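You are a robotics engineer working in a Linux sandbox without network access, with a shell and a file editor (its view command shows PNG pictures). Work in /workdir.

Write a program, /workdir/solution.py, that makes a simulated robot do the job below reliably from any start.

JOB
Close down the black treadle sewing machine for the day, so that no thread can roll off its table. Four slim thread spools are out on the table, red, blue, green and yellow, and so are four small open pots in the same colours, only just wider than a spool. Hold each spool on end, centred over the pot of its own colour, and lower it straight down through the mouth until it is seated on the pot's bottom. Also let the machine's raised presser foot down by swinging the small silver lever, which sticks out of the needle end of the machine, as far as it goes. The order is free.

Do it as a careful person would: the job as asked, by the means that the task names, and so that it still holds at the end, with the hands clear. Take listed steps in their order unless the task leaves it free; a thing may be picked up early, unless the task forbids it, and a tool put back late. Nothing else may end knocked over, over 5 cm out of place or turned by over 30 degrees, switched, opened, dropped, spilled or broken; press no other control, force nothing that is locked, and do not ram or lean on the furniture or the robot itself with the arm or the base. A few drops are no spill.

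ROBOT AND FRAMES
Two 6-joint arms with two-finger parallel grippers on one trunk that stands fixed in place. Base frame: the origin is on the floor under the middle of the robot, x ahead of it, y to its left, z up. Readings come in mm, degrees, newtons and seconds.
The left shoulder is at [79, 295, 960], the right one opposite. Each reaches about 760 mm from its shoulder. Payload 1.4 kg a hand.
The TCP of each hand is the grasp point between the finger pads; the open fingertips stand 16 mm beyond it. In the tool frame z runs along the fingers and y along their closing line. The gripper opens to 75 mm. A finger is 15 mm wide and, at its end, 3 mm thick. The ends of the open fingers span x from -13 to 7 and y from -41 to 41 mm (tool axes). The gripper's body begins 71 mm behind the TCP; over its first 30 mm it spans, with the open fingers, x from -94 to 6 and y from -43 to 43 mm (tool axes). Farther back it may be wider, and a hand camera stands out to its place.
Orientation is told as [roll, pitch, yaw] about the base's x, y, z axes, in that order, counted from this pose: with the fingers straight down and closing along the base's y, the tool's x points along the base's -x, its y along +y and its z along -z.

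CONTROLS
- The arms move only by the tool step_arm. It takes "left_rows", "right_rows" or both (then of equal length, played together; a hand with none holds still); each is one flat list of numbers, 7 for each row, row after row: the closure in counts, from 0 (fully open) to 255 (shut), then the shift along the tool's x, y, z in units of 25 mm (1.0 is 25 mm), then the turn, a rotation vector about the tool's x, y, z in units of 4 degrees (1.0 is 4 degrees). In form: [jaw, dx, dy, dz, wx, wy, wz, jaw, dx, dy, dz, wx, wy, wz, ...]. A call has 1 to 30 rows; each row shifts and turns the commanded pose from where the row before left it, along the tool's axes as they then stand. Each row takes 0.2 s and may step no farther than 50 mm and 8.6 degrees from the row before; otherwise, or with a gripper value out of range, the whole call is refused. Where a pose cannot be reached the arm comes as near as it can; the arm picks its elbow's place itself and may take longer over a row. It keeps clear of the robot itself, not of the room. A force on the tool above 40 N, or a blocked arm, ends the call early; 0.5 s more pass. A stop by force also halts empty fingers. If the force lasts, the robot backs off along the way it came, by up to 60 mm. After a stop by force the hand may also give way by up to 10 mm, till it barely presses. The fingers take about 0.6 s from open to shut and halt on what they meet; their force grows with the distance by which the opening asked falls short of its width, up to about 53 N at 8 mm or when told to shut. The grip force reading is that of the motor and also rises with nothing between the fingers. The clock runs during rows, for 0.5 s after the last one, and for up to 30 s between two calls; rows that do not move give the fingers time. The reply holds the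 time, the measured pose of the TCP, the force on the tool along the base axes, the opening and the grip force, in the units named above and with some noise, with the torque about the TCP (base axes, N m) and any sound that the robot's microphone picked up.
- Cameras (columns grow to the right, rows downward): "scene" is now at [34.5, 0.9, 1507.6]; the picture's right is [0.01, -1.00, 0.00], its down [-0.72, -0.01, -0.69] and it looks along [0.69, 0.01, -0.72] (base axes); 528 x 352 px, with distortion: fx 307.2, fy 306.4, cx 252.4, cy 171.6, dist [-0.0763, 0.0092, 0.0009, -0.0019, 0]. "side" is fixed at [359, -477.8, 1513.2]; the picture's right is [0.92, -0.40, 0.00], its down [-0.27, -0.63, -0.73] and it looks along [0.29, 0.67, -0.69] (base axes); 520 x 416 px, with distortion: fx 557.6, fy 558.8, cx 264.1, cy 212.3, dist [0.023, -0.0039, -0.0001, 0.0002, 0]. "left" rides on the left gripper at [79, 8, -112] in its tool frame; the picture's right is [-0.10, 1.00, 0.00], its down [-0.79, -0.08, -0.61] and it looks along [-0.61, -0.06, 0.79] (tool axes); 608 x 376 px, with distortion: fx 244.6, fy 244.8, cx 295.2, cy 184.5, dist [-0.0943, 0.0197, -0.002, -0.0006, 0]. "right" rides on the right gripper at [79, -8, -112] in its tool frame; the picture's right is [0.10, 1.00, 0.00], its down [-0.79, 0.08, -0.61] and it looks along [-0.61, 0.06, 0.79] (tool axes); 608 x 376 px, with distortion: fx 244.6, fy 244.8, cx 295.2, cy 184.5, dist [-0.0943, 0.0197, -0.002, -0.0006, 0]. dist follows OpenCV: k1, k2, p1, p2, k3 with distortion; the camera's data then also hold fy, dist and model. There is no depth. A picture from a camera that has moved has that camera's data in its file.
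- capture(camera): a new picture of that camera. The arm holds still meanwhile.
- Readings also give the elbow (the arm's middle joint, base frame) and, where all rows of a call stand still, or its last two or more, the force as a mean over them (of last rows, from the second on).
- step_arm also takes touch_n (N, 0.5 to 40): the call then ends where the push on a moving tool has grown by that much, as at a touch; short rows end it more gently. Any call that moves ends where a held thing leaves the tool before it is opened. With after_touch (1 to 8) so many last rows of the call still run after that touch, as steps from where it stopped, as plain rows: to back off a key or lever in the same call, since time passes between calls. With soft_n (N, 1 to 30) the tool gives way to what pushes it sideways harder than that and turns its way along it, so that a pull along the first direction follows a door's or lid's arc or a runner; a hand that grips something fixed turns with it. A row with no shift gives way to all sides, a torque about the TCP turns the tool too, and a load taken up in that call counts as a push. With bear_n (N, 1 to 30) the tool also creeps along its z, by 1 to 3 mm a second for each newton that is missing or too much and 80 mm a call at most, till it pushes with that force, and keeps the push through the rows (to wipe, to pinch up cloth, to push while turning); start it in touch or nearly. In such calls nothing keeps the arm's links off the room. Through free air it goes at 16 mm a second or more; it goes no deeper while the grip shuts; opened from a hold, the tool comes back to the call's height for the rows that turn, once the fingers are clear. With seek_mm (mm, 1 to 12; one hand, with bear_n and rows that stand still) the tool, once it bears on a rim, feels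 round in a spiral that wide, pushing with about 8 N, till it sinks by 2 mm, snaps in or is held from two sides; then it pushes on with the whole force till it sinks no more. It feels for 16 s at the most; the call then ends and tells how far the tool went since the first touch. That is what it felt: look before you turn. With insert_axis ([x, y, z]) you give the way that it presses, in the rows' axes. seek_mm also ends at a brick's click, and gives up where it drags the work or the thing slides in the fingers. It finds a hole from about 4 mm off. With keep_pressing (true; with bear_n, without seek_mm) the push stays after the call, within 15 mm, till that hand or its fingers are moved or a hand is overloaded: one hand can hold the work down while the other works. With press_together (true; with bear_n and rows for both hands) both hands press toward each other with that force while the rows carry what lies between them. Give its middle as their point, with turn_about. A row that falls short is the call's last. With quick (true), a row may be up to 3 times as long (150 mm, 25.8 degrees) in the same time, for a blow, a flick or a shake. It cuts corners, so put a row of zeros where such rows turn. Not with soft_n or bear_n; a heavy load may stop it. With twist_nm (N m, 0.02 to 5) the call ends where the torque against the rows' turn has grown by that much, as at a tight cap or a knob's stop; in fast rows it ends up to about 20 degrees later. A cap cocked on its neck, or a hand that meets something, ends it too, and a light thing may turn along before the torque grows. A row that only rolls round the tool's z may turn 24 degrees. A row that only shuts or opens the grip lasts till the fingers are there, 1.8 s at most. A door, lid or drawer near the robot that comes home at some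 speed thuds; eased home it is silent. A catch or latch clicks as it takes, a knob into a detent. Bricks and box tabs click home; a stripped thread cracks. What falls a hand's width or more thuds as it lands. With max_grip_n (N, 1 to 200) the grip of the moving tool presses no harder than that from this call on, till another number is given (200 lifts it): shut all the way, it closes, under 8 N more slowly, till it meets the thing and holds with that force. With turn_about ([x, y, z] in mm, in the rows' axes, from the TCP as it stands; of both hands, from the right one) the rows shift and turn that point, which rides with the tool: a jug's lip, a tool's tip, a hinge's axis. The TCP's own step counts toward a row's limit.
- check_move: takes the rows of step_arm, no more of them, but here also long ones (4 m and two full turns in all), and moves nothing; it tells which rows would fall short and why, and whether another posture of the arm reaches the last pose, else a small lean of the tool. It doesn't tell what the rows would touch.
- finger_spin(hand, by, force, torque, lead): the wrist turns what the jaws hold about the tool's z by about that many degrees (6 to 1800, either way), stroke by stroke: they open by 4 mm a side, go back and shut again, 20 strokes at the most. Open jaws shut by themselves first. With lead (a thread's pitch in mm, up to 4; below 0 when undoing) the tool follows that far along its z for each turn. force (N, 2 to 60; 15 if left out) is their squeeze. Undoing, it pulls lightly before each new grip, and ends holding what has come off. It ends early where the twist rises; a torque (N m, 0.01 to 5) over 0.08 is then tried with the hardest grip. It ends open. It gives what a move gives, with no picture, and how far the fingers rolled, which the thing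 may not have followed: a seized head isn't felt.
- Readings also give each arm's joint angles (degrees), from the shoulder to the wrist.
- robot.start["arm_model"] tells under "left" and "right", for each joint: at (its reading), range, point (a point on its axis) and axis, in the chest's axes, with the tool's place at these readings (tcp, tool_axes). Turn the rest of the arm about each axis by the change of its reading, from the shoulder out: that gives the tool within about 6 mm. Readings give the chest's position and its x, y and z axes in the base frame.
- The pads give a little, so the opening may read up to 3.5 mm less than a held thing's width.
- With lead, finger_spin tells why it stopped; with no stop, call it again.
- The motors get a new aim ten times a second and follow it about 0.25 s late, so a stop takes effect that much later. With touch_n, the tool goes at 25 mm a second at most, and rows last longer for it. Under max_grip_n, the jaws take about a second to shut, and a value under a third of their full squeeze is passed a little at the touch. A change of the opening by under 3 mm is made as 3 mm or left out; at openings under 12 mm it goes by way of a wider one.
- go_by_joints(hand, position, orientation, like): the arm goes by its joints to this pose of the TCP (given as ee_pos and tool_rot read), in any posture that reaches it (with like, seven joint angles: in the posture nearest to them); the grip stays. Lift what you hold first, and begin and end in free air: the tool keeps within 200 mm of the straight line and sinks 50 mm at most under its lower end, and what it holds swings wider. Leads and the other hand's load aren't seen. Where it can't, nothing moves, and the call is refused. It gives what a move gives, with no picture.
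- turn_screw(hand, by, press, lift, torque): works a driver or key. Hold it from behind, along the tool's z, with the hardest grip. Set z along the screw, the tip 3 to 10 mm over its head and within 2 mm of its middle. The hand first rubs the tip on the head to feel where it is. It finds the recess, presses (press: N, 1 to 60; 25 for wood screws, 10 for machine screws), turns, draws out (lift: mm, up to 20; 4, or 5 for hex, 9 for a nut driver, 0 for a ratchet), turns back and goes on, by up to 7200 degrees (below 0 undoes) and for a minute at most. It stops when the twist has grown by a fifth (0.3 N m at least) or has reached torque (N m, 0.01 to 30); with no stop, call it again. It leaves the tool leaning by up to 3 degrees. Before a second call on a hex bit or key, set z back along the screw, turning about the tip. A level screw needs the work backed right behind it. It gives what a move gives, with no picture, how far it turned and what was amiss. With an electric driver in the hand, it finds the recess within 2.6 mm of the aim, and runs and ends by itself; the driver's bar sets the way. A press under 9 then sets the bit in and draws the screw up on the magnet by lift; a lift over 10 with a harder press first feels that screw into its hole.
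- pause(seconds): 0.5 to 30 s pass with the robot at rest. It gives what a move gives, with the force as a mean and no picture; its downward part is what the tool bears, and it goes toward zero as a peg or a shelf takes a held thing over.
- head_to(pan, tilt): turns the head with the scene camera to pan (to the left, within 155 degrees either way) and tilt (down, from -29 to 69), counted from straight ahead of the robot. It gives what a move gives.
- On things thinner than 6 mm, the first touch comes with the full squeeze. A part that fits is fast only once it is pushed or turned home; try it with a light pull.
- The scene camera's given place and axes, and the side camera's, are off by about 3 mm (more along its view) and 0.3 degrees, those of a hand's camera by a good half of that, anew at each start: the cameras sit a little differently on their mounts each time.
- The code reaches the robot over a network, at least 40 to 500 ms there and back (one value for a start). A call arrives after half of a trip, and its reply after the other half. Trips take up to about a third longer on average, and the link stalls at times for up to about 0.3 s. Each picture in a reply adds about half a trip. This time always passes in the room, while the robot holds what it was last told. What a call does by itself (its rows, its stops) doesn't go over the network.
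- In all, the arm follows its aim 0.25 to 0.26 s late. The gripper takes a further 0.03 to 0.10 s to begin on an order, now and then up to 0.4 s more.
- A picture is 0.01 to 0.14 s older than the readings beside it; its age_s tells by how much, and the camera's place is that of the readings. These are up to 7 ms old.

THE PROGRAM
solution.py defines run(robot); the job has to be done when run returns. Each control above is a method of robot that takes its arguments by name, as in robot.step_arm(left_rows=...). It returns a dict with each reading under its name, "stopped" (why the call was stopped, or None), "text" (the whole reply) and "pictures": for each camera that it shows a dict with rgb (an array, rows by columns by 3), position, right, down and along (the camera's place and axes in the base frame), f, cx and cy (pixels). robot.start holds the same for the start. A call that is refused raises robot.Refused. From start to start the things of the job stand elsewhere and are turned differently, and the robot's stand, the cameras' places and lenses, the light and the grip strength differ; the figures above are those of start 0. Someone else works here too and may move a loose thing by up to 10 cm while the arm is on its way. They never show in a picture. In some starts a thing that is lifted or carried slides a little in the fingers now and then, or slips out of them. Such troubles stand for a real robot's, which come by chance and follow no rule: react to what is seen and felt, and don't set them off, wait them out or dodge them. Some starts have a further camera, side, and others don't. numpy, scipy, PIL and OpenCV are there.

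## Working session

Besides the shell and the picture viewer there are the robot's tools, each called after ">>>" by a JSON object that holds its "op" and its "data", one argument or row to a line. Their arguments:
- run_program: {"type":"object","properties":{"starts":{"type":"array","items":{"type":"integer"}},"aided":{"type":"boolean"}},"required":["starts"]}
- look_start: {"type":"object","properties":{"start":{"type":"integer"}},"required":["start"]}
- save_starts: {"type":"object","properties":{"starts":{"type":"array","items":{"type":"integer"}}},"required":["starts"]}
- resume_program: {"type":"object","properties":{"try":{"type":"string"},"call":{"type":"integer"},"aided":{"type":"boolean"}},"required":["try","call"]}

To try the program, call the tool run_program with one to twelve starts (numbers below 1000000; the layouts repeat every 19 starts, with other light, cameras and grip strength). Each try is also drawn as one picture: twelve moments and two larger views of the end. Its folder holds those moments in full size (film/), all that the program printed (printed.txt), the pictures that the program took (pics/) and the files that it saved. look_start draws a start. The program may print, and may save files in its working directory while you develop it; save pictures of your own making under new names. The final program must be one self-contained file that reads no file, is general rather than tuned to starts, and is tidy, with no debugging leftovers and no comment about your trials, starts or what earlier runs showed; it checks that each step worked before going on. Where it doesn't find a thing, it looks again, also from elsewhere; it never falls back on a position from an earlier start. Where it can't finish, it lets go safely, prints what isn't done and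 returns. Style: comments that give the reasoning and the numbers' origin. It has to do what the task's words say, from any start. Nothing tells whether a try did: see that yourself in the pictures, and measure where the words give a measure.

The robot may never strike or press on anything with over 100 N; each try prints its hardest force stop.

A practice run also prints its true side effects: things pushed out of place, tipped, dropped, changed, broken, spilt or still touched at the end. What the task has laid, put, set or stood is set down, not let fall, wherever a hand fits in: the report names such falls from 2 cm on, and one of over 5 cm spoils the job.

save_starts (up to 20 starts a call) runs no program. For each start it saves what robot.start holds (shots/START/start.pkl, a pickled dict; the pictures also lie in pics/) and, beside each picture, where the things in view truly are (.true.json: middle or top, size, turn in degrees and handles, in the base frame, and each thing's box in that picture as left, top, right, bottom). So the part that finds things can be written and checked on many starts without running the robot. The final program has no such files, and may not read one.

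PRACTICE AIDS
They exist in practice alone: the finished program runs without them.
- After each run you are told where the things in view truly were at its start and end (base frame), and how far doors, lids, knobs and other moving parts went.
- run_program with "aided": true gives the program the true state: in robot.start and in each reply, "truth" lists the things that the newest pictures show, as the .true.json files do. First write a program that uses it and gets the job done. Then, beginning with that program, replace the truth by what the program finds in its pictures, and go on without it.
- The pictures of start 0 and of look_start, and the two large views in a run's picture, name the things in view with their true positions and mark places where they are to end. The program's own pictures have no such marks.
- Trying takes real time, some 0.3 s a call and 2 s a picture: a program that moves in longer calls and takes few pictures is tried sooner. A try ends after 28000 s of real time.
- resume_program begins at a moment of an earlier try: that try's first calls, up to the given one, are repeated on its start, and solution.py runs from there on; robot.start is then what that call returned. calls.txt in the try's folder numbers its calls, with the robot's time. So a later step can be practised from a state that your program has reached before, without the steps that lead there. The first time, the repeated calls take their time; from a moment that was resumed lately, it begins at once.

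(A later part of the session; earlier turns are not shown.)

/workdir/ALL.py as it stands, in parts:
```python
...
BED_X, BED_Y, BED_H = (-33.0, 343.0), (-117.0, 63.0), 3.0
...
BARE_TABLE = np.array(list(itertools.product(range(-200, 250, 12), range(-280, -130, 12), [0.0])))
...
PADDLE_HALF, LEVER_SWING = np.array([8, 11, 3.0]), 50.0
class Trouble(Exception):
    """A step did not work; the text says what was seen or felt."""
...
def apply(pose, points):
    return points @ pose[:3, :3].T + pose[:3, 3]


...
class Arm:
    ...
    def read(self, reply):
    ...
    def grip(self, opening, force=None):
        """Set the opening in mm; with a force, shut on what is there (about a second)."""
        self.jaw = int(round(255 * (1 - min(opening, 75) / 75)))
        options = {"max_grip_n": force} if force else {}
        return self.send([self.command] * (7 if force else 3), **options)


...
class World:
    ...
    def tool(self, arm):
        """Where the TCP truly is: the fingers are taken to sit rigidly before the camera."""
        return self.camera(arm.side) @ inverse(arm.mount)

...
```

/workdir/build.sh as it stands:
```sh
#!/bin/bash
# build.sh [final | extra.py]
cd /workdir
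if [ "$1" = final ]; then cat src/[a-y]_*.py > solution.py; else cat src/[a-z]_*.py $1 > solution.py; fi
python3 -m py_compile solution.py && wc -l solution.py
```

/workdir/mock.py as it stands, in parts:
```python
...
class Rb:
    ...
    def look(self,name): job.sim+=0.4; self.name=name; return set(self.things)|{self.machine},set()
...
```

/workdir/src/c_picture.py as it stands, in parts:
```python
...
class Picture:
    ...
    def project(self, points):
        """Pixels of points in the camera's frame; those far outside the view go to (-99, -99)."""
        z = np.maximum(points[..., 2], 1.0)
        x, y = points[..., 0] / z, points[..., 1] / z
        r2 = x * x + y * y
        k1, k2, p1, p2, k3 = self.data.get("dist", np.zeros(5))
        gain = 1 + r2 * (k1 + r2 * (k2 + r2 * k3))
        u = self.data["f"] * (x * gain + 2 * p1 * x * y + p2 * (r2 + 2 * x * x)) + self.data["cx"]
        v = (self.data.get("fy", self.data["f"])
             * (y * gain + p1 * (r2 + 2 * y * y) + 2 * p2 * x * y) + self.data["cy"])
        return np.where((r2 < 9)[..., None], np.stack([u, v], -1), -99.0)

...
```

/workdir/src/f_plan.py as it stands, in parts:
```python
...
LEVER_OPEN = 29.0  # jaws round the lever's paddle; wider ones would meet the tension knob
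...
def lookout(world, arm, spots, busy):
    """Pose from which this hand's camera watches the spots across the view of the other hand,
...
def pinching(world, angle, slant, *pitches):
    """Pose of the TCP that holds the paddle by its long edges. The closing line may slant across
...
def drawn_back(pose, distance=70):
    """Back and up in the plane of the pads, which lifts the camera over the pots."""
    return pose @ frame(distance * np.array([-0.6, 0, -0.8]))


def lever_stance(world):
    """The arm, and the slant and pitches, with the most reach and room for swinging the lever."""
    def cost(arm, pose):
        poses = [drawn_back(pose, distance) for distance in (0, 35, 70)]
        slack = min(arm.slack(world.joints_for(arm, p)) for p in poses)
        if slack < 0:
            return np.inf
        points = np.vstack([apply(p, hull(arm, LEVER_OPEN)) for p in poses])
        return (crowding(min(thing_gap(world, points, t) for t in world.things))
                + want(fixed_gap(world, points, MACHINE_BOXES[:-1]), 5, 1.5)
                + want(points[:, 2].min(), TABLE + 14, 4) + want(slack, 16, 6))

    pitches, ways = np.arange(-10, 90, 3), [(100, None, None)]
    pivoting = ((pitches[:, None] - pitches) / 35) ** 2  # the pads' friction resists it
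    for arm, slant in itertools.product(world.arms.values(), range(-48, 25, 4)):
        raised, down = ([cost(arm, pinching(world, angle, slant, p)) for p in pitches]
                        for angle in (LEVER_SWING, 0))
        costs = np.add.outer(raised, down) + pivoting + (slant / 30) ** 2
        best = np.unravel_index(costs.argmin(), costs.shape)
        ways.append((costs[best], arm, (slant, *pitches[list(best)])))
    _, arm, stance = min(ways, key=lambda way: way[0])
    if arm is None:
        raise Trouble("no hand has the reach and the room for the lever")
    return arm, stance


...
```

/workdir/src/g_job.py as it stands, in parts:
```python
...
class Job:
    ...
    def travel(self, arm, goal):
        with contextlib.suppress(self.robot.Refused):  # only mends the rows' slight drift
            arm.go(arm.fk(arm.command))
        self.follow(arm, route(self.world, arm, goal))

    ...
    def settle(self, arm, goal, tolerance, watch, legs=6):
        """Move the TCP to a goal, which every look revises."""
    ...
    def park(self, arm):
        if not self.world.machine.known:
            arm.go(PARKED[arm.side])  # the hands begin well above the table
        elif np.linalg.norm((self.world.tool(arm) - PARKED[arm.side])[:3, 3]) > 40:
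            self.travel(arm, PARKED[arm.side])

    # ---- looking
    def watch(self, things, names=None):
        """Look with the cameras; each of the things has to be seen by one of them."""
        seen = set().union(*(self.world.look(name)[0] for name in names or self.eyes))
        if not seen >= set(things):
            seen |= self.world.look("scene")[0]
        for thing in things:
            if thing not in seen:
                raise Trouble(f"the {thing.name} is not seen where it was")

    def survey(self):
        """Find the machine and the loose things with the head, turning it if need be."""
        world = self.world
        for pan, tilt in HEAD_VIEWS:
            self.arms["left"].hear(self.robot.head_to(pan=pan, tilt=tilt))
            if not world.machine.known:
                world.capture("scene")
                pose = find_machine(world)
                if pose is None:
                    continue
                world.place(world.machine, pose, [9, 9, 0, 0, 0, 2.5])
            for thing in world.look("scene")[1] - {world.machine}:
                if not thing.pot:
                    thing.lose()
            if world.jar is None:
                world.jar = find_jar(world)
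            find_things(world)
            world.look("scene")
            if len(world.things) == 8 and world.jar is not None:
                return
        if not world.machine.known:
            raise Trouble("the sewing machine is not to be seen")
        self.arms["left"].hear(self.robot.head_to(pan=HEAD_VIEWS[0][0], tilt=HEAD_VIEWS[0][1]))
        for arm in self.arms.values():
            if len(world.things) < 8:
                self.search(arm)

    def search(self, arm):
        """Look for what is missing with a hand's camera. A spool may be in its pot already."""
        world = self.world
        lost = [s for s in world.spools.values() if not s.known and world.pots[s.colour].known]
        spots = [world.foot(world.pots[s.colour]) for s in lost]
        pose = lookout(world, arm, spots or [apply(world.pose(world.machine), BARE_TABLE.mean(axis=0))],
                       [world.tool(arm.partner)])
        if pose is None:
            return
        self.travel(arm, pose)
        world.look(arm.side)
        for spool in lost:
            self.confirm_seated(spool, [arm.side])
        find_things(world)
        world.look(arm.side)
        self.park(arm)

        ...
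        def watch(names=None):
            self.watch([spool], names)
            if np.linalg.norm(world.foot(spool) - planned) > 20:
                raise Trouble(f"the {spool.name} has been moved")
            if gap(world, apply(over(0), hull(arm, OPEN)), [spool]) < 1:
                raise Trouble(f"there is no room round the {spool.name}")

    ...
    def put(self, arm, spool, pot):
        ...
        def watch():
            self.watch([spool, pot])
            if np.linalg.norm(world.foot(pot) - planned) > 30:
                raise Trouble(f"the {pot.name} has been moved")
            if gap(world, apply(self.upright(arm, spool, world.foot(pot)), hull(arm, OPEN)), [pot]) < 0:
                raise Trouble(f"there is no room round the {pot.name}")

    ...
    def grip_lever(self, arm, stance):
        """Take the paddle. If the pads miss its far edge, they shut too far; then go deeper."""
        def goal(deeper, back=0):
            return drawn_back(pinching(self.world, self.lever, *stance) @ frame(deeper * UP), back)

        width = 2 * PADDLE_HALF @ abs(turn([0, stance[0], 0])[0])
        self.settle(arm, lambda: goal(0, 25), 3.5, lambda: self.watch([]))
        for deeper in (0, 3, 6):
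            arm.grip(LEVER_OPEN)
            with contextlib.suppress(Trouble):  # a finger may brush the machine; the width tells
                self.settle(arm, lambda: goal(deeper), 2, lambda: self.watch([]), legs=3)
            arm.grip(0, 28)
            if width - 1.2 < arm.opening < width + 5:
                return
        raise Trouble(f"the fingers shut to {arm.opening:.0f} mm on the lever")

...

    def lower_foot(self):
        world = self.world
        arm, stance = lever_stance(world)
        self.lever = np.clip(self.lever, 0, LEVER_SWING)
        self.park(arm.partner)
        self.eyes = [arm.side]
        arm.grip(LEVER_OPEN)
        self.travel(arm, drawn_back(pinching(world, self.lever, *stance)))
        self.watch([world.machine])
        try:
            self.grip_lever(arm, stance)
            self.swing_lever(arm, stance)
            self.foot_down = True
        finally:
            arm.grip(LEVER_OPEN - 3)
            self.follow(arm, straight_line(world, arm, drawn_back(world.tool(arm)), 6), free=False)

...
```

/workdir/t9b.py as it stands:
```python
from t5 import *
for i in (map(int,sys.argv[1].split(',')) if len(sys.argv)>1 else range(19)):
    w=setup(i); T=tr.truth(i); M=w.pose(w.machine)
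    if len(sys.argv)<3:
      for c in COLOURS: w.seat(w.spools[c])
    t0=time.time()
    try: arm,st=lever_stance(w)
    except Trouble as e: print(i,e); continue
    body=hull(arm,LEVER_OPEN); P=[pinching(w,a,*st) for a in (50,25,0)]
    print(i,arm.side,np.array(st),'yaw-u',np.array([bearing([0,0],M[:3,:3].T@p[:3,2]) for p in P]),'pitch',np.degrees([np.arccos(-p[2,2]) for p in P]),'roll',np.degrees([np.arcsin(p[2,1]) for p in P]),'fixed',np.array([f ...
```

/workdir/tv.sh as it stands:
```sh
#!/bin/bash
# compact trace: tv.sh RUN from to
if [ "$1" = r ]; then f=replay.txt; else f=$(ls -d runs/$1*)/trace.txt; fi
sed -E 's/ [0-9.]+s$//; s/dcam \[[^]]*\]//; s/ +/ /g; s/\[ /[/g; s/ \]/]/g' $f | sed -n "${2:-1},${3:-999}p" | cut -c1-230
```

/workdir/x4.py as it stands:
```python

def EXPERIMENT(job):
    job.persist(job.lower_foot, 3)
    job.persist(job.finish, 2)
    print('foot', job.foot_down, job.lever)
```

```bash
cd /workdir; ./tv.sh 017_start45 1 200 | cut -c1-170 | sed 's/F \[[^]]*\]//' | head -110; echo; ./tv.sh 017_start50 1 30 | cut -c1-200
```

```text
== clear_hands
1 step L 3 t2 [280.1, 180.3, 1000.7]  w 75.1 0.1 
2 step R 3 t3 [261.4, -82.2, 1000.2]  w 75.1 0.0 
3 go_b R 0 t5 [300.2, -329.9, 1001.3]  w 75.1 0.1 
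4 go_b L 0 t7 [252.2, 478.8, 1049.0]  w 75.1 0.0 
== survey
5 head R 0 {'pan': 0, 'tilt': 50} t8 [299.9, -329.9, 1000.8]  w 75.1 0.0 
7 LOOK scene M78/80
8 LOOK scene rs18/18 bs17/17 gs17/18 ys16/18 rp29/29 bp26/27 gp23/23 yp24/25 M67/69
 est rs[510.5 150.4 760.] bs[574.7 116.1 760.] gs[623.2 86.1 760.] ys[688.2 -16.2 760.] rp[442.3 158.5 760.] bp[532.2 64.7 760.] gp[596.2 42.1 760.] yp[683.7 -104. 760.] 
== lower_foot
9 step L 3 t15 [250.9, 480.7, 1049.2]  w 29.2 0.0 
10 go_b L 0 t16 [250.9, 480.7, 1049.1]  w 29.2 0.1 
11 step L 30 t23 [638.7, 260.8, 910.5]  w 29.2 0.0 
12 step L 8 t26 [652.6, 215.8, 894.9]  w 29.2 0.1 
13 LOOK left M?1/8 
14 LOOK scene rs18/18 bs17/17 gs17/18 ys17/18 rp29/29 bp26/27 gp25/25 yp25/25 M69/71
== grip_lever left (-48, np.int64(-10), np.int64(8))
15 step L 14 t31 [665.0, 197.7, 858.0]  w 29.2 0.0 
16 LOOK left ys?0/8 M!0/38 
17 step L 3 t33 [665.0, 197.7, 857.9]  w 29.2 0.0 
18 step L 11 t36 [672.4, 187.0, 836.9]  w 29.2 0.2 
19 LOOK left gs!0/41 ys!0/35 M!14/75 
20 step L 7 {'max_grip_n': 28} t40 [670.6, 195.8, 836.4]  w 0.0 22.1 
21 step L 3 t42 [671.2, 184.8, 843.1]  w 28.9 0.0 
22 step L 7 t44 [671.5, 184.8, 843.2]  w 28.9 0.0 
23 LOOK left gs?0/8 M!0/52 
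24 step L 7 t48 [671.5, 184.6, 843.4]  w 28.9 0.0 
25 LOOK left bs?0/6 gs!0/56 ys!0/61 M!14/79 
26 step L 7 t50 [671.5, 184.6, 843.5]  w 28.9 0.1 
27 LOOK left bs?0/7 gs!0/51 ys!0/49 M!12/80 
28 step L 7 {'max_grip_n': 28} t55 [670.5, 195.3, 836.8]  w 0.3 0.7 
29 step L 3 t56 [671.8, 184.9, 842.9]  w 29.2 0.1 
30 step L 8 t59 [672.0, 184.7, 843.2]  w 29.2 0.1 
31 LOOK left gs?0/8 M!1/52 
32 step L 8 t62 [672.1, 184.8, 843.7]  w 29.2 0.1 
33 LOOK left gs?0/8 M!1/52 
34 step L 8 t65 [672.0, 185.3, 843.3]  w 29.2 0.1 
35 LOOK left gs?0/7 M!0/52 
36 step L 7 {'max_grip_n': 28} t70 [670.7, 196.3, 836.3]  w 0.0 45.1 
TROUBLE in grip_lever the fingers shut to 0 mm on the lever
37 step L 3 t71 [674.5, 189.1, 838.7]  w 26.2 0.1 
38 step L 24 t77 [657.6, 217.7, 899.7]  w 25.8 0.1 
TROUBLE in lower_foot the fingers shut to 0 mm on the lever
== clear_hands
39 step L 3 t79 [657.6, 218.6, 899.8]  w 43.9 0.0 
40 step R 3 t80 [299.2, -330.1, 999.4]  w 75.1 0.0 
41 go_b L 0 t81 [657.6, 218.3, 900.1]  w 43.9 0.1 
42 step L 30 t88 [285.7, 485.4, 1050.9]  w 43.9 0.0 
43 step L 8 t91 [250.0, 480.9, 1051.9]  w 43.9 0.0 
== survey
44 head R 0 {'pan': 0, 'tilt': 50} t92 [299.2, -330.1, 999.3]  w 75.1 0.1 
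45 LOOK scene rs18/18 bs18/18 gs17/18 ys15/18 rp29/29 bp26/27 gp26/26 yp25/25 M69/71
46 LOOK scene rs18/18 bs18/18 gs17/18 ys16/18 rp29/29 bp26/27 gp26/26 yp24/25 M69/71
 est rs[510.7 150.6 760.] bs[574.7 116.3 760.] gs[623.3 86.4 760.] ys[688.2 -15.9 760.] rp[442.5 158.7 760.] bp[532.1 64.9 760.] gp[596. 42.3 760.] yp[683.4 -103.6 760.] 
== lower_foot
47 step L 3 t97 [250.5, 481.3, 1050.7]  w 28.9 0.1 
48 go_b L 0 t98 [250.5, 481.3, 1050.7]  w 28.9 0.0 
49 step L 30 t105 [643.6, 258.7, 909.1]  w 28.9 0.0 
50 step L 8 t107 [655.8, 218.7, 894.1]  w 28.9 0.0 
51 LOOK left M?0/6 
52 LOOK scene rs18/18 bs18/18 gs17/18 ys15/18 rp29/29 bp26/27 gp26/26 yp25/25 M69/71
== grip_lever left (-48, np.int64(-10), np.int64(8))
53 step L 14 t112 [667.6, 198.1, 854.0]  w 28.9 0.1 
54 LOOK left ys?0/8 M!0/39 
55 step L 3 t115 [667.7, 198.2, 854.0]  w 28.9 0.0 
56 step L 10 t118 [673.0, 187.2, 831.6]  w 28.9 0.0 
57 LOOK left gs?0/15 M!2/60 
58 step L 6 t120 [673.4, 187.7, 833.1]  w 28.9 0.1 
59 LOOK left gs!0/49 ys!0/46 M!18/77 
60 step L 6 t123 [672.1, 187.2, 833.8]  w 28.9 0.0 lever 49.4 est 50.0
61 LOOK left gs?0/14 M!1/59 
62 step L 7 {'max_grip_n': 28} t127 [672.2, 192.3, 831.8]  w 9.9 30.2 lever 46.6 est 50.0
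63 step L 3 t129 [671.7, 189.7, 832.7]  w 28.9 0.0 
64 step L 7 t131 [675.1, 185.8, 830.6]  w 28.9 0.1 
65 LOOK left gs?0/15 M!3/60 
66 step L 6 t134 [674.5, 186.4, 832.0]  w 28.9 0.0 
67 LOOK left gs!0/42 ys!0/32 M!12/77 
68 step L 6 t137 [674.2, 186.8, 832.0]  w 28.9 0.1 
69 LOOK left gs?0/13 M!1/59 
70 step L 7 {'max_grip_n': 28} t141 [673.7, 190.9, 830.2]  w 11.9 24.3 lever 46.8 est 50.0
71 step L 3 t142 [673.4, 189.2, 830.4]  w 28.9 0.1 
72 step L 7 t145 [677.7, 185.7, 830.4]  w 28.9 0.0 
73 LOOK left gs!0/50 ys!0/47 M!20/77 
74 step L 6 t148 [676.4, 185.1, 831.3]  w 28.9 0.2 
75 LOOK left gs?0/13 M!1/58 
76 step L 7 {'max_grip_n': 28} t152 [676.3, 189.7, 829.2]  w 13.9 27.9 lever 47.5 est 50.0
TROUBLE in grip_lever the fingers shut to 14 mm on the lever
77 step L 3 t153 [676.3, 188.3, 830.0]  w 25.8 0.0 
78 step L 24 t159 [658.6, 218.2, 892.9]  w 25.8 0.1 
TROUBLE in lower_foot the fingers shut to 14 mm on the lever
== clear_hands
79 step L 3 t161 [659.1, 218.1, 893.4]  w 43.9 0.1 
80 step R 3 t162 [299.3, -330.1, 999.2]  w 75.1 0.1 
81 go_b L 0 t163 [659.1, 217.8, 893.5]  w 43.9 0.0 
82 step L 30 t170 [285.8, 485.8, 1049.9]  w 43.9 0.0 
83 step L 8 t173 [250.8, 479.7, 1051.6]  w 43.9 0.0 
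== survey
84 head R 0 {'pan': 0, 'tilt': 50} t174 [299.3, -330.1, 999.3]  w 75.1 0.0 
85 LOOK scene rs18/18 bs18/18 gs17/18 ys16/18 rp29/29 bp26/27 gp25/25 yp25/25 M69/71
86 LOOK scene rs18/18 bs18/18 gs17/18 ys16/18 rp29/29 bp26/27 gp25/25 yp24/25 M69/71
 est rs[510.9 150.8 760.] bs[574.8 116.5 760.] gs[623.4 86.6 760.] ys[688. -15.6 760.] rp[442.7 159. 760.] bp[532.1 65.2 760.] gp[596. 42.5 760.] yp[683. -103.3 760.] M [
== lower_foot
87 step L 3 t179 [250.7, 480.1, 1050.7]  w 28.9 0.0 
88 go_b L 0 t180 [250.5, 480.3, 1050.7]  w 28.9 0.0 
89 step L 30 t187 [641.7, 258.9, 910.7]  w 28.9 0.1 
90 step L 8 t190 [655.9, 216.7, 895.6]  w 28.9 0.0 
91 LOOK left M?0/6 
92 LOOK scene rs18/18 bs18/18 gs17/18 ys17/18 rp29/29 bp26/27 gp25/25 yp24/25 M69/71
== grip_lever left (-48, np.int64(-10), np.int64(8))

== clear_hands
1 step L 3 t2 [275.3, 444.8, 997.9] F [-0.09, -0.08, 0.09] w 75.1 0.1 
2 step R 3 t3 [284.7, -173.4, 1000.4] F [0.22, -0.13, 0.11] w 75.1 0.2 
3 go_b L 0 t4 [250.3, 480.2, 1051.7] F [0.3, 1.1, 3.1] w 75.1 0.0 
4 go_b R 0 t6 [301.4, -331.1, 1002.0] F [1.8, 0.4, 2.3] w 75.1 0.1 
== survey
5 head R 0 {'pan': 0, 'tilt': 50} t7 [300.7, -330.7, 1000.6] F [1.6, 0.9, 2.2] w 75.1 0.0 
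7 LOOK scene M80/80
8 LOOK scene rs16/16 bs14/15 gs15/15 ys15/15 rp26/26 bp24/26 gp26/26 yp20/23 M73/73
9 head R 0 {'pan': -18, 'tilt': 46} t12 [300.6, -330.7, 1000.4] F [2.9, 0.3, 1.8] w 75.1 0.1 
10 LOOK scene rs17/17 bs16/16 gs15/15 ys14/14 rp28/28 bp26/27 gp26/26 yp19/22 M74/74
11 LOOK scene rs17/17 bs16/16 gs15/15 ys13/13 rp28/28 bp25/27 gp26/26 yp19/22 M74/74
 est rs[592.1 93.3 760.] bs[584.2 17.5 760.] gs[586.3 -124.8 760.] ys[549.1 -222.9 760.] rp[512.3 108.6 760.] bp[474.6 14. 760.] gp[509.1 -88. 760.] yp[492.8 -205.4 760.] M [758.2 -53.7 760.] jar [228
== lower_foot
12 step R 3 t17 [300.1, -330.1, 1001.2] F [0.4, 0.04, 0.7] w 29.2 0.0 
13 go_b R 0 t18 [300.0, -330.1, 1001.1] F [-0.5, -0.2, -0.2] w 29.2 0.0 
14 step R 30 t25 [275.6, -351.2, 1037.1] F [-3.5, 1.4, -5.3] w 29.2 0.1 
15 step R 30 t32 [569.3, -16.9, 949.3] F [-4.2, -4.9, 0.0] w 29.2 0.1 
16 step R 21 t37 [661.8, -25.2, 893.4] F [-9.5, -6.5, -0.7] w 29.2 0.0 
17 LOOK right 
18 LOOK scene rs8/8 gs?0/15 ys?0/14 rp28/28 bp25/27 gp26/26 yp?0/22 M!2/43
TROUBLE in lower_foot the machine is not seen where it was
== clear_hands
19 step L 3 t40 [249.5, 480.0, 1050.0] F [0.04, 0.4, 0.63] w 75.1 0.2 
20 step R 3 t42 [661.7, -24.8, 893.9] F [0.65, 0.58, -0.04] w 44.2 0.1 
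21 go_b R 0 t43 [662.2, -25.7, 893.9] F [-3.1, -1.2, -0.1] w 44.2 0.2 
22 step R 30 t50 [562.0, -132.3, 1007.9] F [5.9, 4.1, 0.1] w 44.2 0.1 
23 step R 30 t57 [207.2, -334.7, 1008.8] F [1.7, 1.0, 2.1] w 44.2 0.1 
24 step R 21 t62 [299.5, -330.4, 1001.5] F [-1.1, 0.5, -2.4] w 44.2 0.1 
== survey
```

```bash
cd /workdir; for d in runs/016*; do awk -v d=$d '/^==/{s=$2} /LOOK scene/{c[s]++} END{printf "%s", d; for(k in c) printf " %s:%d", k, c[k]; print ""}' $d/trace.txt; done; for s in 46 42 44; do ./tv.sh 017_start$s 1 200 | sed -n '/lower_foot/,/clear_hands/p' | cut -c1-150 | sed 's/F \[[^]]*\]//'; done
```

```text
runs/016_start40 survey:4
runs/016_start41 survey:4
runs/016_start42 survey:6
runs/016_start43 survey:4
runs/016_start44 survey:4
runs/016_start45 survey:10
runs/016_start46 survey:4
runs/016_start47
runs/016_start48 survey:4
runs/016_start49 survey:4
runs/016_start50 survey:4
runs/016_start51 survey:4
== lower_foot
9 step L 3 t12 [250.4, 481.1, 1049.7]  w 28.8 0.1 
10 go_b L 0 t13 [250.4, 481.1, 1049.7]  w 28.8 0.0 
11 step L 30 t19 [602.9, 319.0, 929.8]  w 28.8 0.0 
12 step L 14 t22 [639.0, 210.2, 891.7]  w 28.8 0.0 
13 LOOK left 
14 LOOK scene rs19/20 bs16/17 gs15/15 ys10/10 rp27/28 bp27/27 gp25/25 yp25/25 M69/70
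== grip_lever left (-48, np.int64(-1), np.int64(8))
15 step L 15 t26 [657.2, 191.6, 855.7]  w 28.8 0.0 
16 LOOK left M21/21 
17 step L 3 t28 [657.3, 191.6, 855.7]  w 28.8 0.1 
18 step L 11 t31 [668.2, 180.5, 834.8]  w 28.8 0.1 
19 LOOK left ys20/21 M47/50 
20 step L 7 t33 [669.1, 182.8, 836.3]  w 28.8 0.1 
21 LOOK left ys10/10 
22 step L 6 t35 [668.3, 185.3, 835.4]  w 28.8 0.1 
23 LOOK left 
24 step L 7 {'max_grip_n': 28} t38 [668.5, 183.6, 836.7]  w 16.0 26.7 
== swing_lever left (-48, np.int64(-1), np.int64(8))
25 LOOK left ys21/22 M46/46 
26 step L 14 t41 [662.9, 175.6, 850.5]  w 16.0 26.4 lever 37.0 est 50.0
27 LOOK left ys?0/5 M34/34 
28 step L 14 t45 [659.9, 172.7, 865.9]  w 16.1 26.6 lever 23.7 est 37.5
29 LOOK left M37/37 
30 step L 14 t48 [660.1, 174.1, 884.4]  w 16.1 26.7 lever 7.7 est 24.5
31 LOOK left M40/40 
32 step L 14 t52 [661.2, 176.3, 894.9]  w 16.4 28.8 heard: click lever -0.0 est 9.5
33 LOOK left M76/80 
34 step L 14 t55 [661.2, 176.3, 894.6]  w 16.4 28.7 lever -0.0 est 0.5
35 LOOK left M76/80 
36 step L 14 t59 [661.3, 176.2, 894.8]  w 16.4 28.2 lever -0.0 est 1.0
37 LOOK left M75/80 
38 step L 14 t62 [661.3, 176.2, 894.9]  w 16.3 28.4 lever -0.0 est 1.0
39 LOOK left M78/80 
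40 step L 3 t64 [663.0, 176.0, 899.3]  w 26.4 0.7 lever -0.0 est 1.0
41 step L 24 t69 [657.2, 233.7, 938.7]  w 26.3 0.2 lever 0.0 est 1.0
== clear_hands
== lower_foot
9 step L 3 t13 [250.7, 481.4, 1050.3]  w 29.4 0.2 
10 go_b L 0 t13 [250.6, 481.4, 1050.3]  w 29.4 0.0 
11 step L 30 t20 [653.8, 229.8, 931.1]  w 29.4 0.1 
12 step L 13 t23 [670.3, 93.4, 894.6]  w 29.4 0.1 
13 LOOK left 
14 LOOK scene rs19/22 bs18/20 gs18/20 ys12/13 rp30/31 bp28/29 gp28/28 yp27/28 M27/27
== grip_lever left (-36, np.int64(11), np.int64(65))
15 step L 15 t28 [693.2, 85.4, 855.3]  w 29.4 0.0 
16 LOOK left M17/17 
17 step L 3 t29 [693.3, 85.2, 855.6]  w 29.4 0.0 
18 step L 11 t32 [705.7, 83.8, 840.0]  w 29.0 0.0 
19 LOOK left M26/26 
20 step L 7 t34 [706.1, 84.1, 840.0]  w 29.0 0.0 
21 LOOK left M25/25 
22 step L 7 t37 [706.0, 84.0, 839.9]  w 29.0 0.0 
23 LOOK left M26/26 
24 step L 7 {'max_grip_n': 28} t40 [707.5, 80.0, 841.9]  w 17.1 26.4 
== swing_lever left (-36, np.int64(11), np.int64(65))
25 LOOK left M26/26 
26 step L 14 t43 [702.3, 72.2, 853.9]  w 17.1 25.3 lever 38.0 est 50.0
27 LOOK left M22/22 
28 step L 14 t47 [698.9, 68.5, 868.7]  w 17.1 25.0 lever 23.8 est 36.5
29 LOOK left M21/21 
30 step L 14 t51 [697.8, 68.6, 888.0]  w 17.1 25.0 lever 6.7 est 23.5
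31 LOOK left M15/15 
32 step L 14 t55 [700.1, 72.7, 897.0]  w 17.8 28.8 heard: click lever -0.0 est 8.0
33 LOOK left M12/12 
34 step L 14 t58 [700.1, 73.0, 897.5]  w 17.8 28.8 lever -0.0 est -0.5
35 LOOK left M12/12 
36 step L 14 t62 [700.0, 73.0, 897.2]  w 17.8 29.2 lever -0.0 est -0.5
37 LOOK left M12/12 
38 step L 14 t66 [699.8, 73.9, 898.3]  w 17.8 28.6 lever -0.0 est -0.5
39 LOOK left M11/11 
40 step L 3 t67 [702.3, 72.3, 900.6]  w 25.9 0.9 lever -0.0 est -1.5
41 step L 24 t73 [657.8, 78.2, 953.1]  w 25.9 0.1 lever 0.0 est -1.5
== clear_hands
== lower_foot
9 step L 3 t15 [250.0, 479.6, 1050.2]  w 29.1 0.1 
10 go_b L 0 t16 [250.0, 479.6, 1050.2]  w 29.1 0.0 
11 step L 30 t23 [573.6, 350.8, 931.5]  w 29.1 0.1 
12 step L 18 t28 [627.2, 190.6, 888.3]  w 29.1 0.0 
13 LOOK left 
14 LOOK scene rs20/20 bs20/20 gs18/18 ys15/18 rp30/30 bp28/28 gp27/27 yp24/25 M53/54
== grip_lever left (-36, np.int64(11), np.int64(65))
15 step L 14 t33 [655.3, 181.2, 856.7]  w 29.1 0.1 
16 LOOK left M17/17 
17 step L 3 t36 [655.3, 181.9, 856.7]  w 29.1 0.0 
18 step L 11 t39 [668.0, 177.7, 834.7]  w 29.1 0.0 
19 LOOK left M32/32 
20 step L 7 {'max_grip_n': 28} t42 [668.0, 177.5, 834.6]  w 17.3 28.2 
== swing_lever left (-36, np.int64(11), np.int64(65))
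21 LOOK left M32/32 
22 step L 14 t47 [663.3, 170.7, 847.2]  w 17.3 27.5 lever 37.9 est 50.0
23 LOOK left M34/34 
24 step L 14 t51 [660.7, 167.8, 861.2]  w 17.3 28.5 lever 25.3 est 38.0
25 LOOK left M33/33 
26 step L 14 t56 [660.3, 167.2, 874.9]  w 17.3 28.9 lever 13.7 est 27.0
27 LOOK left M29/29 
28 step L 14 t60 [662.0, 168.9, 888.9]  w 17.1 27.9 heard: click lever 1.8 est 16.5
29 LOOK left M24/24 
30 step L 14 t65 [662.3, 169.2, 891.6]  w 17.4 29.0 lever -0.0 est 5.0
31 LOOK left M25/25 
32 step L 14 t69 [662.3, 169.0, 892.0]  w 17.4 29.6 lever -0.0 est 3.0
33 LOOK left M25/25 
34 step L 14 t74 [662.4, 169.2, 891.5]  w 17.4 29.9 lever -0.0 est 3.0
35 LOOK left M25/25 
36 step L 3 t76 [663.9, 170.7, 894.8]  w 25.4 0.1 lever 0.0 est 3.0
37 step L 24 t82 [618.0, 176.8, 947.4]  w 25.4 0.0 lever 0.0 est 3.0
== clear_hands
```

```bash
cd /workdir; python3 - <<'E'
p='src/c_picture.py'; s=open(p).read()
s=s.replace("return np.where((r2 < 9)[..., None], np.stack([u, v], -1), -99.0)","return np.where(((r2 < 9) & (z > 1))[..., None], np.stack([u, v], -1), -99.0)")
open(p,'w').write(s)
p='src/f_plan.py'; s=open(p).read()
s=s.replace("def lever_stance(world):","def lever_stance(world, arms):").replace("itertools.product(world.arms.values(), range(-48, 25, 4))","itertools.product(arms, range(-48, 25, 4))")
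open(p,'w').write(s)
p='src/g_job.py'; s=open(p).read()
a=s.index('    def watch(self'); b=s.index('    def survey')
s=s[:a]+'''    def watch(self, things, names=None):
        """Look with the cameras; each of the things has to be seen by one of them."""
        def unseen():
            seen = set().union(*(self.world.look(name)[0] for name in names or self.eyes))
            return [thing for thing in things if thing not in seen]

        if unseen():
            self.world.look("scene")  # the head may show where it has gone
            for thing in unseen():
                raise Trouble(f"the {thing.name} is not seen where it was")

    def view(self, arm, spots):
        """Look at these spots with a hand's camera, from some way off. Returns whether it could."""
        pose = lookout(self.world, arm, spots, [self.world.tool(arm.partner)])
        if pose is not None:
            self.travel(arm, pose)
            self.world.look(arm.side)
        return pose is not None

'''+s[b:]
a=s.index('        pose = lookout(world, arm, spots or'); b=s.index('        for spool in lost:')
s=s[:a]+'''        if not self.view(arm, spots or [apply(world.pose(world.machine), BARE_TABLE.mean(axis=0))]):
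            return
'''+s[b:]
s=s.replace("""                self.watch([spool, pot])
                self.put(arm, spool, pot)""","""                self.watch([spool, pot], {*self.eyes, "scene"})
                self.put(arm, spool, pot)""")
s=s.replace("""        self.settle(arm, lambda: goal(0, 25), 3.5, lambda: self.watch([]))
""","""        self.travel(arm, goal(0, 70))
        self.settle(arm, lambda: goal(0, 25), 3.5, lambda: self.watch([self.world.machine]))
""")
a=s.index('    def lower_foot'); b=s.index('        try:\n            self.grip_lever')
s=s[:a]+'''    def lower_foot(self):
        world = self.world
        arm, _ = lever_stance(world, self.arms.values())
        self.park(arm.partner)
        self.eyes = [arm.side]
        arm.grip(LEVER_OPEN)
        # Close to the lever the camera sees too little to tell the arm's errors from scratch.
        self.view(arm, [apply(world.pose(world.machine), np.array([BED_X[0], BED_Y[0], 0]))])
        _, stance = lever_stance(world, [arm])
        self.lever = np.clip(self.lever, 0, LEVER_SWING)
        self.travel(arm, drawn_back(pinching(world, self.lever, *stance)))
'''+s[b:]
s=s.replace("        self.travel(arm, goal(0, 70))\n","")
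open(p,'w').write(s)
E
sed -i 's/lever_stance(w)/lever_stance(w,w.arms.values())/' t9b.py
./build.sh x4.py; OMP_NUM_THREADS=1 timeout 500 python3 mock.py 0 10 2>&1 | tail -4
```

```text
1751 solution.py
0 sim 375 {'red': 1, 'blue': 1, 'green': 1, 'yellow': 1} -12.0 12s
10 sim 380 {'red': 1, 'blue': 1, 'green': 1, 'yellow': 1} -15.0 14s
set down [581.   2. 822.] [581. -28. 760.]
search ok
```

>>> {"op": "run_program", "data": {
  "starts": [45,50,48,29,23],
  "aided": true
}}

```text
start 45: the program ran to its end; ended at 115 s after 52 calls; force stops 0; side effects: none; picture: runs/018_start45/film.png
truly, at the start (base frame, mm): thread spool middle [507.0, 148.0, 788.0], turned 174.0 degrees; bead pot middle [438.0, 156.0, 779.0], turned 176.0 degrees; thread spool middle [571.0, 113.0, 788.0], turned -75.0 degrees; bead pot middle [528.0, 62.0, 779.0], turned -123.0 degrees; thread spool middle [619.0, 83.0, 788.0], turned 163.0 degrees; bead pot middle [591.0, 40.0, 779.0], turned 25.0 degrees; thread spool middle [687.0, -21.0, 788.0], turned -158.0 degrees; bead pot middle [680.0, -107.0, 779.0], turned 95.0 degrees; treadle machine foot lever middle [687.0, 194.0, 847.0], turned to 50.0 degrees (shut 0.0, open 50.0); red sash middle [254.0, 347.0, 727.0], its own corners [[176.0, 344.0, 605.0], [292.0, 226.0, 761.0], [386.0, 294.0, 762.0], [258.0, 421.0, 627.0]], 54% lying open; tied bundle middle [436.0, 461.0, 798.0], turned -45.0 degrees
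truly, at the end (base frame, mm): thread spool middle [507.0, 148.0, 788.0], turned 174.0 degrees; bead pot middle [438.0, 156.0, 779.0], turned 176.0 degrees; thread spool middle [571.0, 113.0, 788.0], turned -75.0 degrees; bead pot middle [528.0, 62.0, 779.0], turned -123.0 degrees; thread spool middle [619.0, 83.0, 788.0], turned 163.0 degrees; bead pot middle [591.0, 40.0, 779.0], turned 25.0 degrees; thread spool middle [687.0, -21.0, 788.0], turned -158.0 degrees; bead pot middle [680.0, -107.0, 779.0], turned 95.0 degrees; treadle machine foot lever middle [681.0, 189.0, 885.0], turned to 0.0 degrees (shut 0.0, open 50.0); tied bundle middle [436.0, 461.0, 798.0], turned -45.0 degrees; red sash middle [254.0, 347.0, 727.0], its own corners [[176.0, 344.0, 605.0], [292.0, 226.0, 761.0], [386.0, 294.0, 762.0], [258.0, 421.0, 627.0]], 54% lying open
truly, parts that move: treadle machine foot lever turns from 0 (shut) to 50 (open) degrees: 50 at the start, -0 to 50 on the way, 0 at the end; treadle machine needle bar slides from 0 (shut) to 28 (open) mm: 0 at the start, 0 to 0 on the way, 0 at the end; treadle machine presser foot slides from 0 (shut) to 12 (open) mm: 11.5 at the start, 0 to 11.5 on the way, 0 at the end; treadle machine stitch dial turns from 0 (shut) to 140 (open) degrees: 0 at the start, 0 to 0 on the way, 0 at the end
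foot True 1.0

start 50: the program ran to its end; ended at 117 s after 49 calls; force stops 0; side effects: none; picture: runs/018_start50/film.png
truly, at the start (base frame, mm): thread spool middle [592.0, 94.0, 788.0], turned -15.0 degrees; bead pot middle [513.0, 110.0, 779.0], turned -142.0 degrees; thread spool middle [585.0, 18.0, 788.0], turned -13.0 degrees; bead pot middle [476.0, 15.0, 779.0], turned 2.0 degrees; thread spool middle [587.0, -124.0, 788.0], turned 40.0 degrees; bead pot middle [510.0, -87.0, 779.0], turned -99.0 degrees; thread spool middle [550.0, -223.0, 788.0], turned -145.0 degrees; bead pot middle [494.0, -205.0, 779.0], turned -67.0 degrees; treadle machine foot lever middle [723.0, -48.0, 847.0], turned to 50.0 degrees (shut 0.0, open 50.0); thread cop middle [509.0, -368.0, 921.0], turned -90.0 degrees; thread cop middle [510.0, -363.0, 876.0], turned -90.0 degrees; thread cop middle [554.0, -346.0, 921.0], turned -90.0 degrees; thread cop middle [511.0, -359.0, 831.0], turned -90.0 degrees; tall plastic jar middle [538.0, -370.0, 887.0], turned -90.0 degrees; thread cop middle [558.0, -348.0, 876.0], turned -90.0 degrees; thread cop middle [551.0, -396.0, 921.0], turned -90.0 degrees
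truly, at the end (base frame, mm): thread spool middle [592.0, 94.0, 788.0], turned -15.0 degrees; bead pot middle [513.0, 110.0, 779.0], turned -142.0 degrees; thread spool middle [585.0, 18.0, 788.0], turned -13.0 degrees; bead pot middle [476.0, 15.0, 779.0], turned 2.0 degrees; thread spool middle [587.0, -124.0, 788.0], turned 40.0 degrees; bead pot middle [510.0, -87.0, 779.0], turned -99.0 degrees; thread spool middle [550.0, -223.0, 788.0], turned -145.0 degrees; bead pot middle [494.0, -205.0, 779.0], turned -67.0 degrees; treadle machine foot lever middle [715.0, -48.0, 885.0], turned to 0.0 degrees (shut 0.0, open 50.0); thread cop middle [509.0, -368.0, 921.0], turned -90.0 degrees; thread cop middle [510.0, -363.0, 876.0], turned -90.0 degrees; thread cop middle [554.0, -346.0, 921.0], turned -90.0 degrees; thread cop middle [551.0, -396.0, 921.0], turned -90.0 degrees; thread cop middle [511.0, -359.0, 831.0], turned -90.0 degrees; tall plastic jar middle [538.0, -370.0, 887.0], turned -90.0 degrees; thread cop middle [546.0, -397.0, 876.0], turned -90.0 degrees
truly, parts that move: treadle machine foot lever turns from 0 (shut) to 50 (open) degrees: 50 at the start, 0 to 50 on the way, 0 at the end; treadle machine needle bar slides from 0 (shut) to 28 (open) mm: 0 at the start, 0 to 0 on the way, 0 at the end; treadle machine presser foot slides from 0 (shut) to 12 (open) mm: 11.5 at the start, 0 to 11.5 on the way, 0 at the end; treadle machine stitch dial turns from 0 (shut) to 140 (open) degrees: 0 at the start, 0 to 0 on the way, 0 at the end
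foot True -3.5

start 48: the program ran to its end; ended at 98 s after 53 calls; force stops 0; side effects: none; picture: runs/018_start48/film.png
truly, at the start (base frame, mm): thread spool middle [499.0, 105.0, 788.0], turned 46.0 degrees; bead pot middle [507.0, 50.0, 779.0], turned 121.0 degrees; thread spool middle [581.0, 2.0, 788.0], turned 135.0 degrees; bead pot middle [505.0, -15.0, 779.0], turned -58.0 degrees; thread spool middle [574.0, -121.0, 788.0], turned -44.0 degrees; bead pot middle [489.0, -83.0, 779.0], turned -10.0 degrees; thread spool middle [564.0, -199.0, 788.0], turned 49.0 degrees; bead pot middle [476.0, -211.0, 779.0], turned 18.0 degrees; treadle machine foot lever middle [723.0, -48.0, 847.0], turned to 50.0 degrees (shut 0.0, open 50.0); thread cop middle [509.0, -368.0, 921.0], turned -90.0 degrees; thread cop middle [510.0, -363.0, 876.0], turned -90.0 degrees; thread cop middle [554.0, -346.0, 921.0], turned -90.0 degrees; thread cop middle [511.0, -359.0, 831.0], turned -90.0 degrees; thread cop middle [558.0, -348.0, 876.0], turned -90.0 degrees; tall plastic jar middle [538.0, -370.0, 887.0], turned -90.0 degrees; thread cop middle [551.0, -396.0, 921.0], turned -90.0 degrees
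truly, at the end (base frame, mm): thread spool middle [499.0, 105.0, 788.0], turned 46.0 degrees; bead pot middle [507.0, 50.0, 779.0], turned 121.0 degrees; thread spool middle [581.0, 2.0, 788.0], turned 135.0 degrees; bead pot middle [505.0, -15.0, 779.0], turned -58.0 degrees; thread spool middle [574.0, -121.0, 788.0], turned -44.0 degrees; bead pot middle [489.0, -83.0, 779.0], turned -10.0 degrees; thread spool middle [564.0, -199.0, 788.0], turned 49.0 degrees; bead pot middle [476.0, -211.0, 779.0], turned 18.0 degrees; treadle machine foot lever middle [715.0, -48.0, 885.0], turned to 0.0 degrees (shut 0.0, open 50.0); thread cop middle [509.0, -368.0, 921.0], turned -90.0 degrees; thread cop middle [510.0, -363.0, 876.0], turned -90.0 degrees; thread cop middle [554.0, -346.0, 921.0], turned -90.0 degrees; thread cop middle [551.0, -396.0, 921.0], turned -90.0 degrees; thread cop middle [511.0, -359.0, 831.0], turned -90.0 degrees; tall plastic jar middle [538.0, -370.0, 887.0], turned -90.0 degrees; thread cop middle [546.0, -397.0, 876.0], turned -90.0 degrees
truly, parts that move: treadle machine foot lever turns from 0 (shut) to 50 (open) degrees: 50 at the start, -0 to 50 on the way, 0 at the end; treadle machine needle bar slides from 0 (shut) to 28 (open) mm: 0 at the start, 0 to 0 on the way, 0 at the end; treadle machine presser foot slides from 0 (shut) to 12 (open) mm: 11.5 at the start, 0 to 11.5 on the way, 0 at the end; treadle machine stitch dial turns from 0 (shut) to 140 (open) degrees: 0 at the start, 0 to 0 on the way, 0 at the end
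foot True -1.5

start 29: the program ran to its end; ended at 103 s after 52 calls; force stops 0; side effects: none; picture: runs/018_start29/film.png
truly, at the start (base frame, mm): thread spool middle [499.0, 105.0, 788.0], turned 46.0 degrees; bead pot middle [507.0, 50.0, 779.0], turned 121.0 degrees; thread spool middle [581.0, 2.0, 788.0], turned 135.0 degrees; bead pot middle [505.0, -15.0, 779.0], turned -58.0 degrees; thread spool middle [574.0, -121.0, 788.0], turned -44.0 degrees; bead pot middle [489.0, -83.0, 779.0], turned -10.0 degrees; thread spool middle [564.0, -199.0, 788.0], turned 49.0 degrees; bead pot middle [476.0, -211.0, 779.0], turned 18.0 degrees; treadle machine foot lever middle [723.0, -48.0, 847.0], turned to 50.0 degrees (shut 0.0, open 50.0); thread cop middle [509.0, -368.0, 921.0], turned -90.0 degrees; thread cop middle [510.0, -363.0, 876.0], turned -90.0 degrees; thread cop middle [554.0, -346.0, 921.0], turned -90.0 degrees; thread cop middle [511.0, -359.0, 831.0], turned -90.0 degrees; tall plastic jar middle [538.0, -370.0, 887.0], turned -90.0 degrees; thread cop middle [558.0, -348.0, 876.0], turned -90.0 degrees; thread cop middle [551.0, -396.0, 921.0], turned -90.0 degrees
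truly, at the end (base frame, mm): thread spool middle [499.0, 105.0, 788.0], turned 46.0 degrees; bead pot middle [507.0, 50.0, 779.0], turned 121.0 degrees; thread spool middle [581.0, 2.0, 788.0], turned 135.0 degrees; bead pot middle [505.0, -15.0, 779.0], turned -58.0 degrees; thread spool middle [574.0, -121.0, 788.0], turned -44.0 degrees; bead pot middle [489.0, -83.0, 779.0], turned -10.0 degrees; thread spool middle [564.0, -199.0, 788.0], turned 49.0 degrees; bead pot middle [476.0, -211.0, 779.0], turned 18.0 degrees; treadle machine foot lever middle [715.0, -48.0, 885.0], turned to 0.0 degrees (shut 0.0, open 50.0); thread cop middle [509.0, -368.0, 921.0], turned -90.0 degrees; thread cop middle [510.0, -363.0, 876.0], turned -90.0 degrees; thread cop middle [554.0, -346.0, 921.0], turned -90.0 degrees; thread cop middle [551.0, -396.0, 921.0], turned -90.0 degrees; thread cop middle [511.0, -359.0, 831.0], turned -90.0 degrees; tall plastic jar middle [538.0, -370.0, 887.0], turned -90.0 degrees; thread cop middle [546.0, -397.0, 876.0], turned -90.0 degrees
truly, parts that move: treadle machine foot lever turns from 0 (shut) to 50 (open) degrees: 50 at the start, -0 to 50 on the way, 0 at the end; treadle machine needle bar slides from 0 (shut) to 28 (open) mm: 0 at the start, 0 to 0 on the way, 0 at the end; treadle machine presser foot slides from 0 (shut) to 12 (open) mm: 11.5 at the start, 0 to 11.5 on the way, 0 at the end; treadle machine stitch dial turns from 0 (shut) to 140 (open) degrees: 0 at the start, 0 to 0 on the way, 0 at the end
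foot True -1.0

start 23: the program ran to its end; ended at 96 s after 47 calls; force stops 0; side effects: none; picture: runs/018_start23/film.png
truly, at the start (base frame, mm): thread spool middle [539.0, 93.0, 788.0], turned 163.0 degrees; bead pot middle [479.0, 65.0, 779.0], turned -138.0 degrees; thread spool middle [629.0, -3.0, 788.0], turned 48.0 degrees; bead pot middle [547.0, -46.0, 779.0], turned 37.0 degrees; thread spool middle [677.0, -56.0, 788.0], turned -70.0 degrees; bead pot middle [630.0, -99.0, 779.0], turned -53.0 degrees; thread spool middle [709.0, -88.0, 788.0], turned 144.0 degrees; bead pot middle [682.0, -179.0, 779.0], turned 156.0 degrees; treadle machine foot lever middle [722.0, 88.0, 847.0], turned to 50.0 degrees (shut 0.0, open 50.0); tied bundle middle [471.0, 355.0, 798.0], turned -45.0 degrees; red sash middle [289.0, 241.0, 727.0], its own corners [[211.0, 238.0, 605.0], [327.0, 120.0, 761.0], [421.0, 188.0, 762.0], [294.0, 315.0, 627.0]], 54% lying open; pattern box middle [653.0, 413.0, 812.0], turned -45.0 degrees
truly, at the end (base frame, mm): thread spool middle [539.0, 93.0, 788.0], turned 163.0 degrees; bead pot middle [479.0, 65.0, 779.0], turned -138.0 degrees; thread spool middle [629.0, -3.0, 788.0], turned 48.0 degrees; bead pot middle [547.0, -46.0, 779.0], turned 37.0 degrees; thread spool middle [677.0, -56.0, 788.0], turned -70.0 degrees; bead pot middle [630.0, -99.0, 779.0], turned -53.0 degrees; thread spool middle [709.0, -88.0, 788.0], turned 144.0 degrees; bead pot middle [682.0, -179.0, 779.0], turned 156.0 degrees; treadle machine foot lever middle [717.0, 83.0, 885.0], turned to 0.0 degrees (shut 0.0, open 50.0); tied bundle middle [471.0, 355.0, 798.0], turned -45.0 degrees; red sash middle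 [289.0, 241.0, 727.0], its own corners [[211.0, 238.0, 605.0], [327.0, 120.0, 761.0], [421.0, 188.0, 762.0], [294.0, 315.0, 627.0]], 54% lying open
truly, parts that move: treadle machine foot lever turns from 0 (shut) to 50 (open) degrees: 50 at the start, -0 to 50 on the way, 0 at the end; treadle machine needle bar slides from 0 (shut) to 28 (open) mm: 0 at the start, 0 to 0 on the way, 0 at the end; treadle machine presser foot slides from 0 (shut) to 12 (open) mm: 11.5 at the start, 0 to 11.5 on the way, 0 at the end; treadle machine stitch dial turns from 0 (shut) to 140 (open) degrees: 0 at the start, 0 to 0 on the way, 0 at the end
foot True -2.0
```

```bash
cd /workdir; for s in 45 50 48 29 23; do echo $s $(grep -h "grip_lever" runs/018_start$s/trace.txt | sed 's/np.int64//g') $(grep -h "max_grip_n" runs/018_start$s/trace.txt | sed 's/.* w /w /') $(grep -h "LOOK left\|LOOK right" runs/018_start$s/trace.txt | head -4 | grep -o "M[?!]*[0-9]*/[0-9]*"); grep -h " est " runs/018_start$s/trace.txt | grep lever | sed 's/.* w /w /' | tr '\n' ';'; echo; done; ./build.sh
```

```text
45 == grip_lever left (-48, (-10), (8)) w 16.0 23.7 M64/64 M37/38 M38/39 M39/39
w 16.0 29.0  lever 37.3 est 50.0;w 15.6 27.9  lever 24.1 est 37.5;w 15.6 27.8  lever 9.0 est 24.0;w 15.6 26.9  heard: click lever -0.0 est 8.0;w 15.6 28.3  lever -0.0 est -1.0;w 15.6 28.0  lever -0.0 est -0.5;w 16.0 28.8  lever -0.0 est -0.5;w 25.8 0.0  lever 0.0 est 1.0;w 25.8 0.2  lever 0.0 est 1.0;w 43.9 0.1  lever 0.0 est 1.0;w 75.1 0.2  lever 0.0 est 1.0;w 43.9 0.1  lever 0.0 est 1.0;w 43.9 0.0  lever 0.0 est 1.0;w 43.9 0.0  lever 0.0 est 1.0;w 75.1 0.1  lever 0.0 est 1.0;
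50 == grip_lever right (-16, (20), (68)) w 17.3 27.8 M51/51 M20/20 M32/33 M36/37
w 17.3 27.6  lever 41.5 est 50.0;w 17.3 26.9  lever 31.8 est 41.0;w 17.3 27.9  lever 24.3 est 32.0;w 17.7 28.7  lever 15.4 est 25.5;w 17.7 28.0  lever 5.2 est 15.5;w 17.3 27.7  heard: click lever 0.0 est 4.5;w 17.3 28.0  lever -0.0 est -2.5;w 25.5 0.1  lever 0.0 est -3.5;w 25.5 0.1  lever 0.0 est -3.5;w 75.1 0.0  lever 0.0 est -3.5;w 44.5 0.0  lever 0.0 est -3.5;w 44.5 0.1  lever 0.0 est -3.5;w 44.5 0.0  lever 0.0 est -3.5;w 44.5 0.0  lever 0.0 est -3.5;w 44.5 0.0  lever 0.0 est -3.5;w 44.5 0.0  lever 0.0 est -3.5;
48 == grip_lever right (-12, (20), (71)) w 17.4 26.1 M50/50 M16/16 M22/23 M31/32
w 17.4 26.3  lever 41.7 est 50.0;w 17.4 25.4  lever 33.1 est 42.0;w 17.2 25.2  lever 25.7 est 34.5;w 17.5 25.8  lever 16.5 est 27.0;w 17.5 26.0  lever 5.5 est 17.0;w 17.4 24.9  heard: click lever -0.0 est 5.5;w 17.4 25.1  lever -0.0 est -1.5;w 26.3 0.1  lever 0.0 est -1.5;w 26.3 0.0  lever 0.0 est -1.5;w 75.0 0.0  lever 0.0 est -1.5;w 44.2 0.1  lever 0.0 est -1.5;w 44.2 0.1  lever 0.0 est -1.5;w 44.2 0.0  lever 0.0 est -1.5;w 44.2 0.2  lever 0.0 est -1.5;w 44.2 0.0  lever 0.0 est -1.5;
29 == grip_lever right (-12, (20), (71)) w 17.4 26.5 M58/59 M19/19 M32/32 M32/32
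w 17.2 25.7  lever 40.6 est 50.0;w 17.2 26.3  lever 34.1 est 40.5;w 17.2 26.2  lever 25.0 est 34.5;w 17.2 26.2  lever 15.7 est 25.5;w 17.2 25.7  lever 9.5 est 17.0;w 17.2 25.3  heard: click lever -0.0 est 10.5;w 17.2 25.6  lever -0.0 est 0.0;w 26.2 0.0  lever 0.0 est -1.0;w 26.2 0.0  lever 0.0 est -1.0;w 75.0 0.0  lever 0.0 est -1.0;w 44.2 0.0  lever 0.0 est -1.0;w 44.2 0.1  lever 0.0 est -1.0;w 44.2 0.1  lever 0.0 est -1.0;w 44.2 0.0  lever 0.0 est -1.0;w 44.2 0.0  lever 0.0 est -1.0;w 44.2 0.1  lever 0.0 est -1.0;
23 == grip_lever left (-36, (11), (65)) w 17.2 25.6 M76/80 M18/18 M29/29 M29/29
w 17.2 25.2  lever 38.0 est 50.0;w 17.2 25.2  lever 26.0 est 38.0;w 17.2 25.4  lever 12.6 est 26.5;w 17.1 24.6  heard: click lever -0.0 est 12.5;w 17.6 27.1  lever -0.0 est -1.0;w 17.7 28.6  lever -0.0 est -2.0;w 17.7 28.0  lever -0.0 est -2.0;w 25.8 0.5  lever -0.0 est -2.0;w 25.6 0.0  lever 0.0 est -2.0;w 43.6 0.1  lever 0.0 est -2.0;w 75.0 0.0  lever 0.0 est -2.0;w 43.6 0.1  lever 0.0 est -2.0;w 43.6 0.0  lever 0.0 est -2.0;w 43.6 0.0  lever 0.0 est -2.0;w 75.0 0.0  lever 0.0 est -2.0;
1746 solution.py
```

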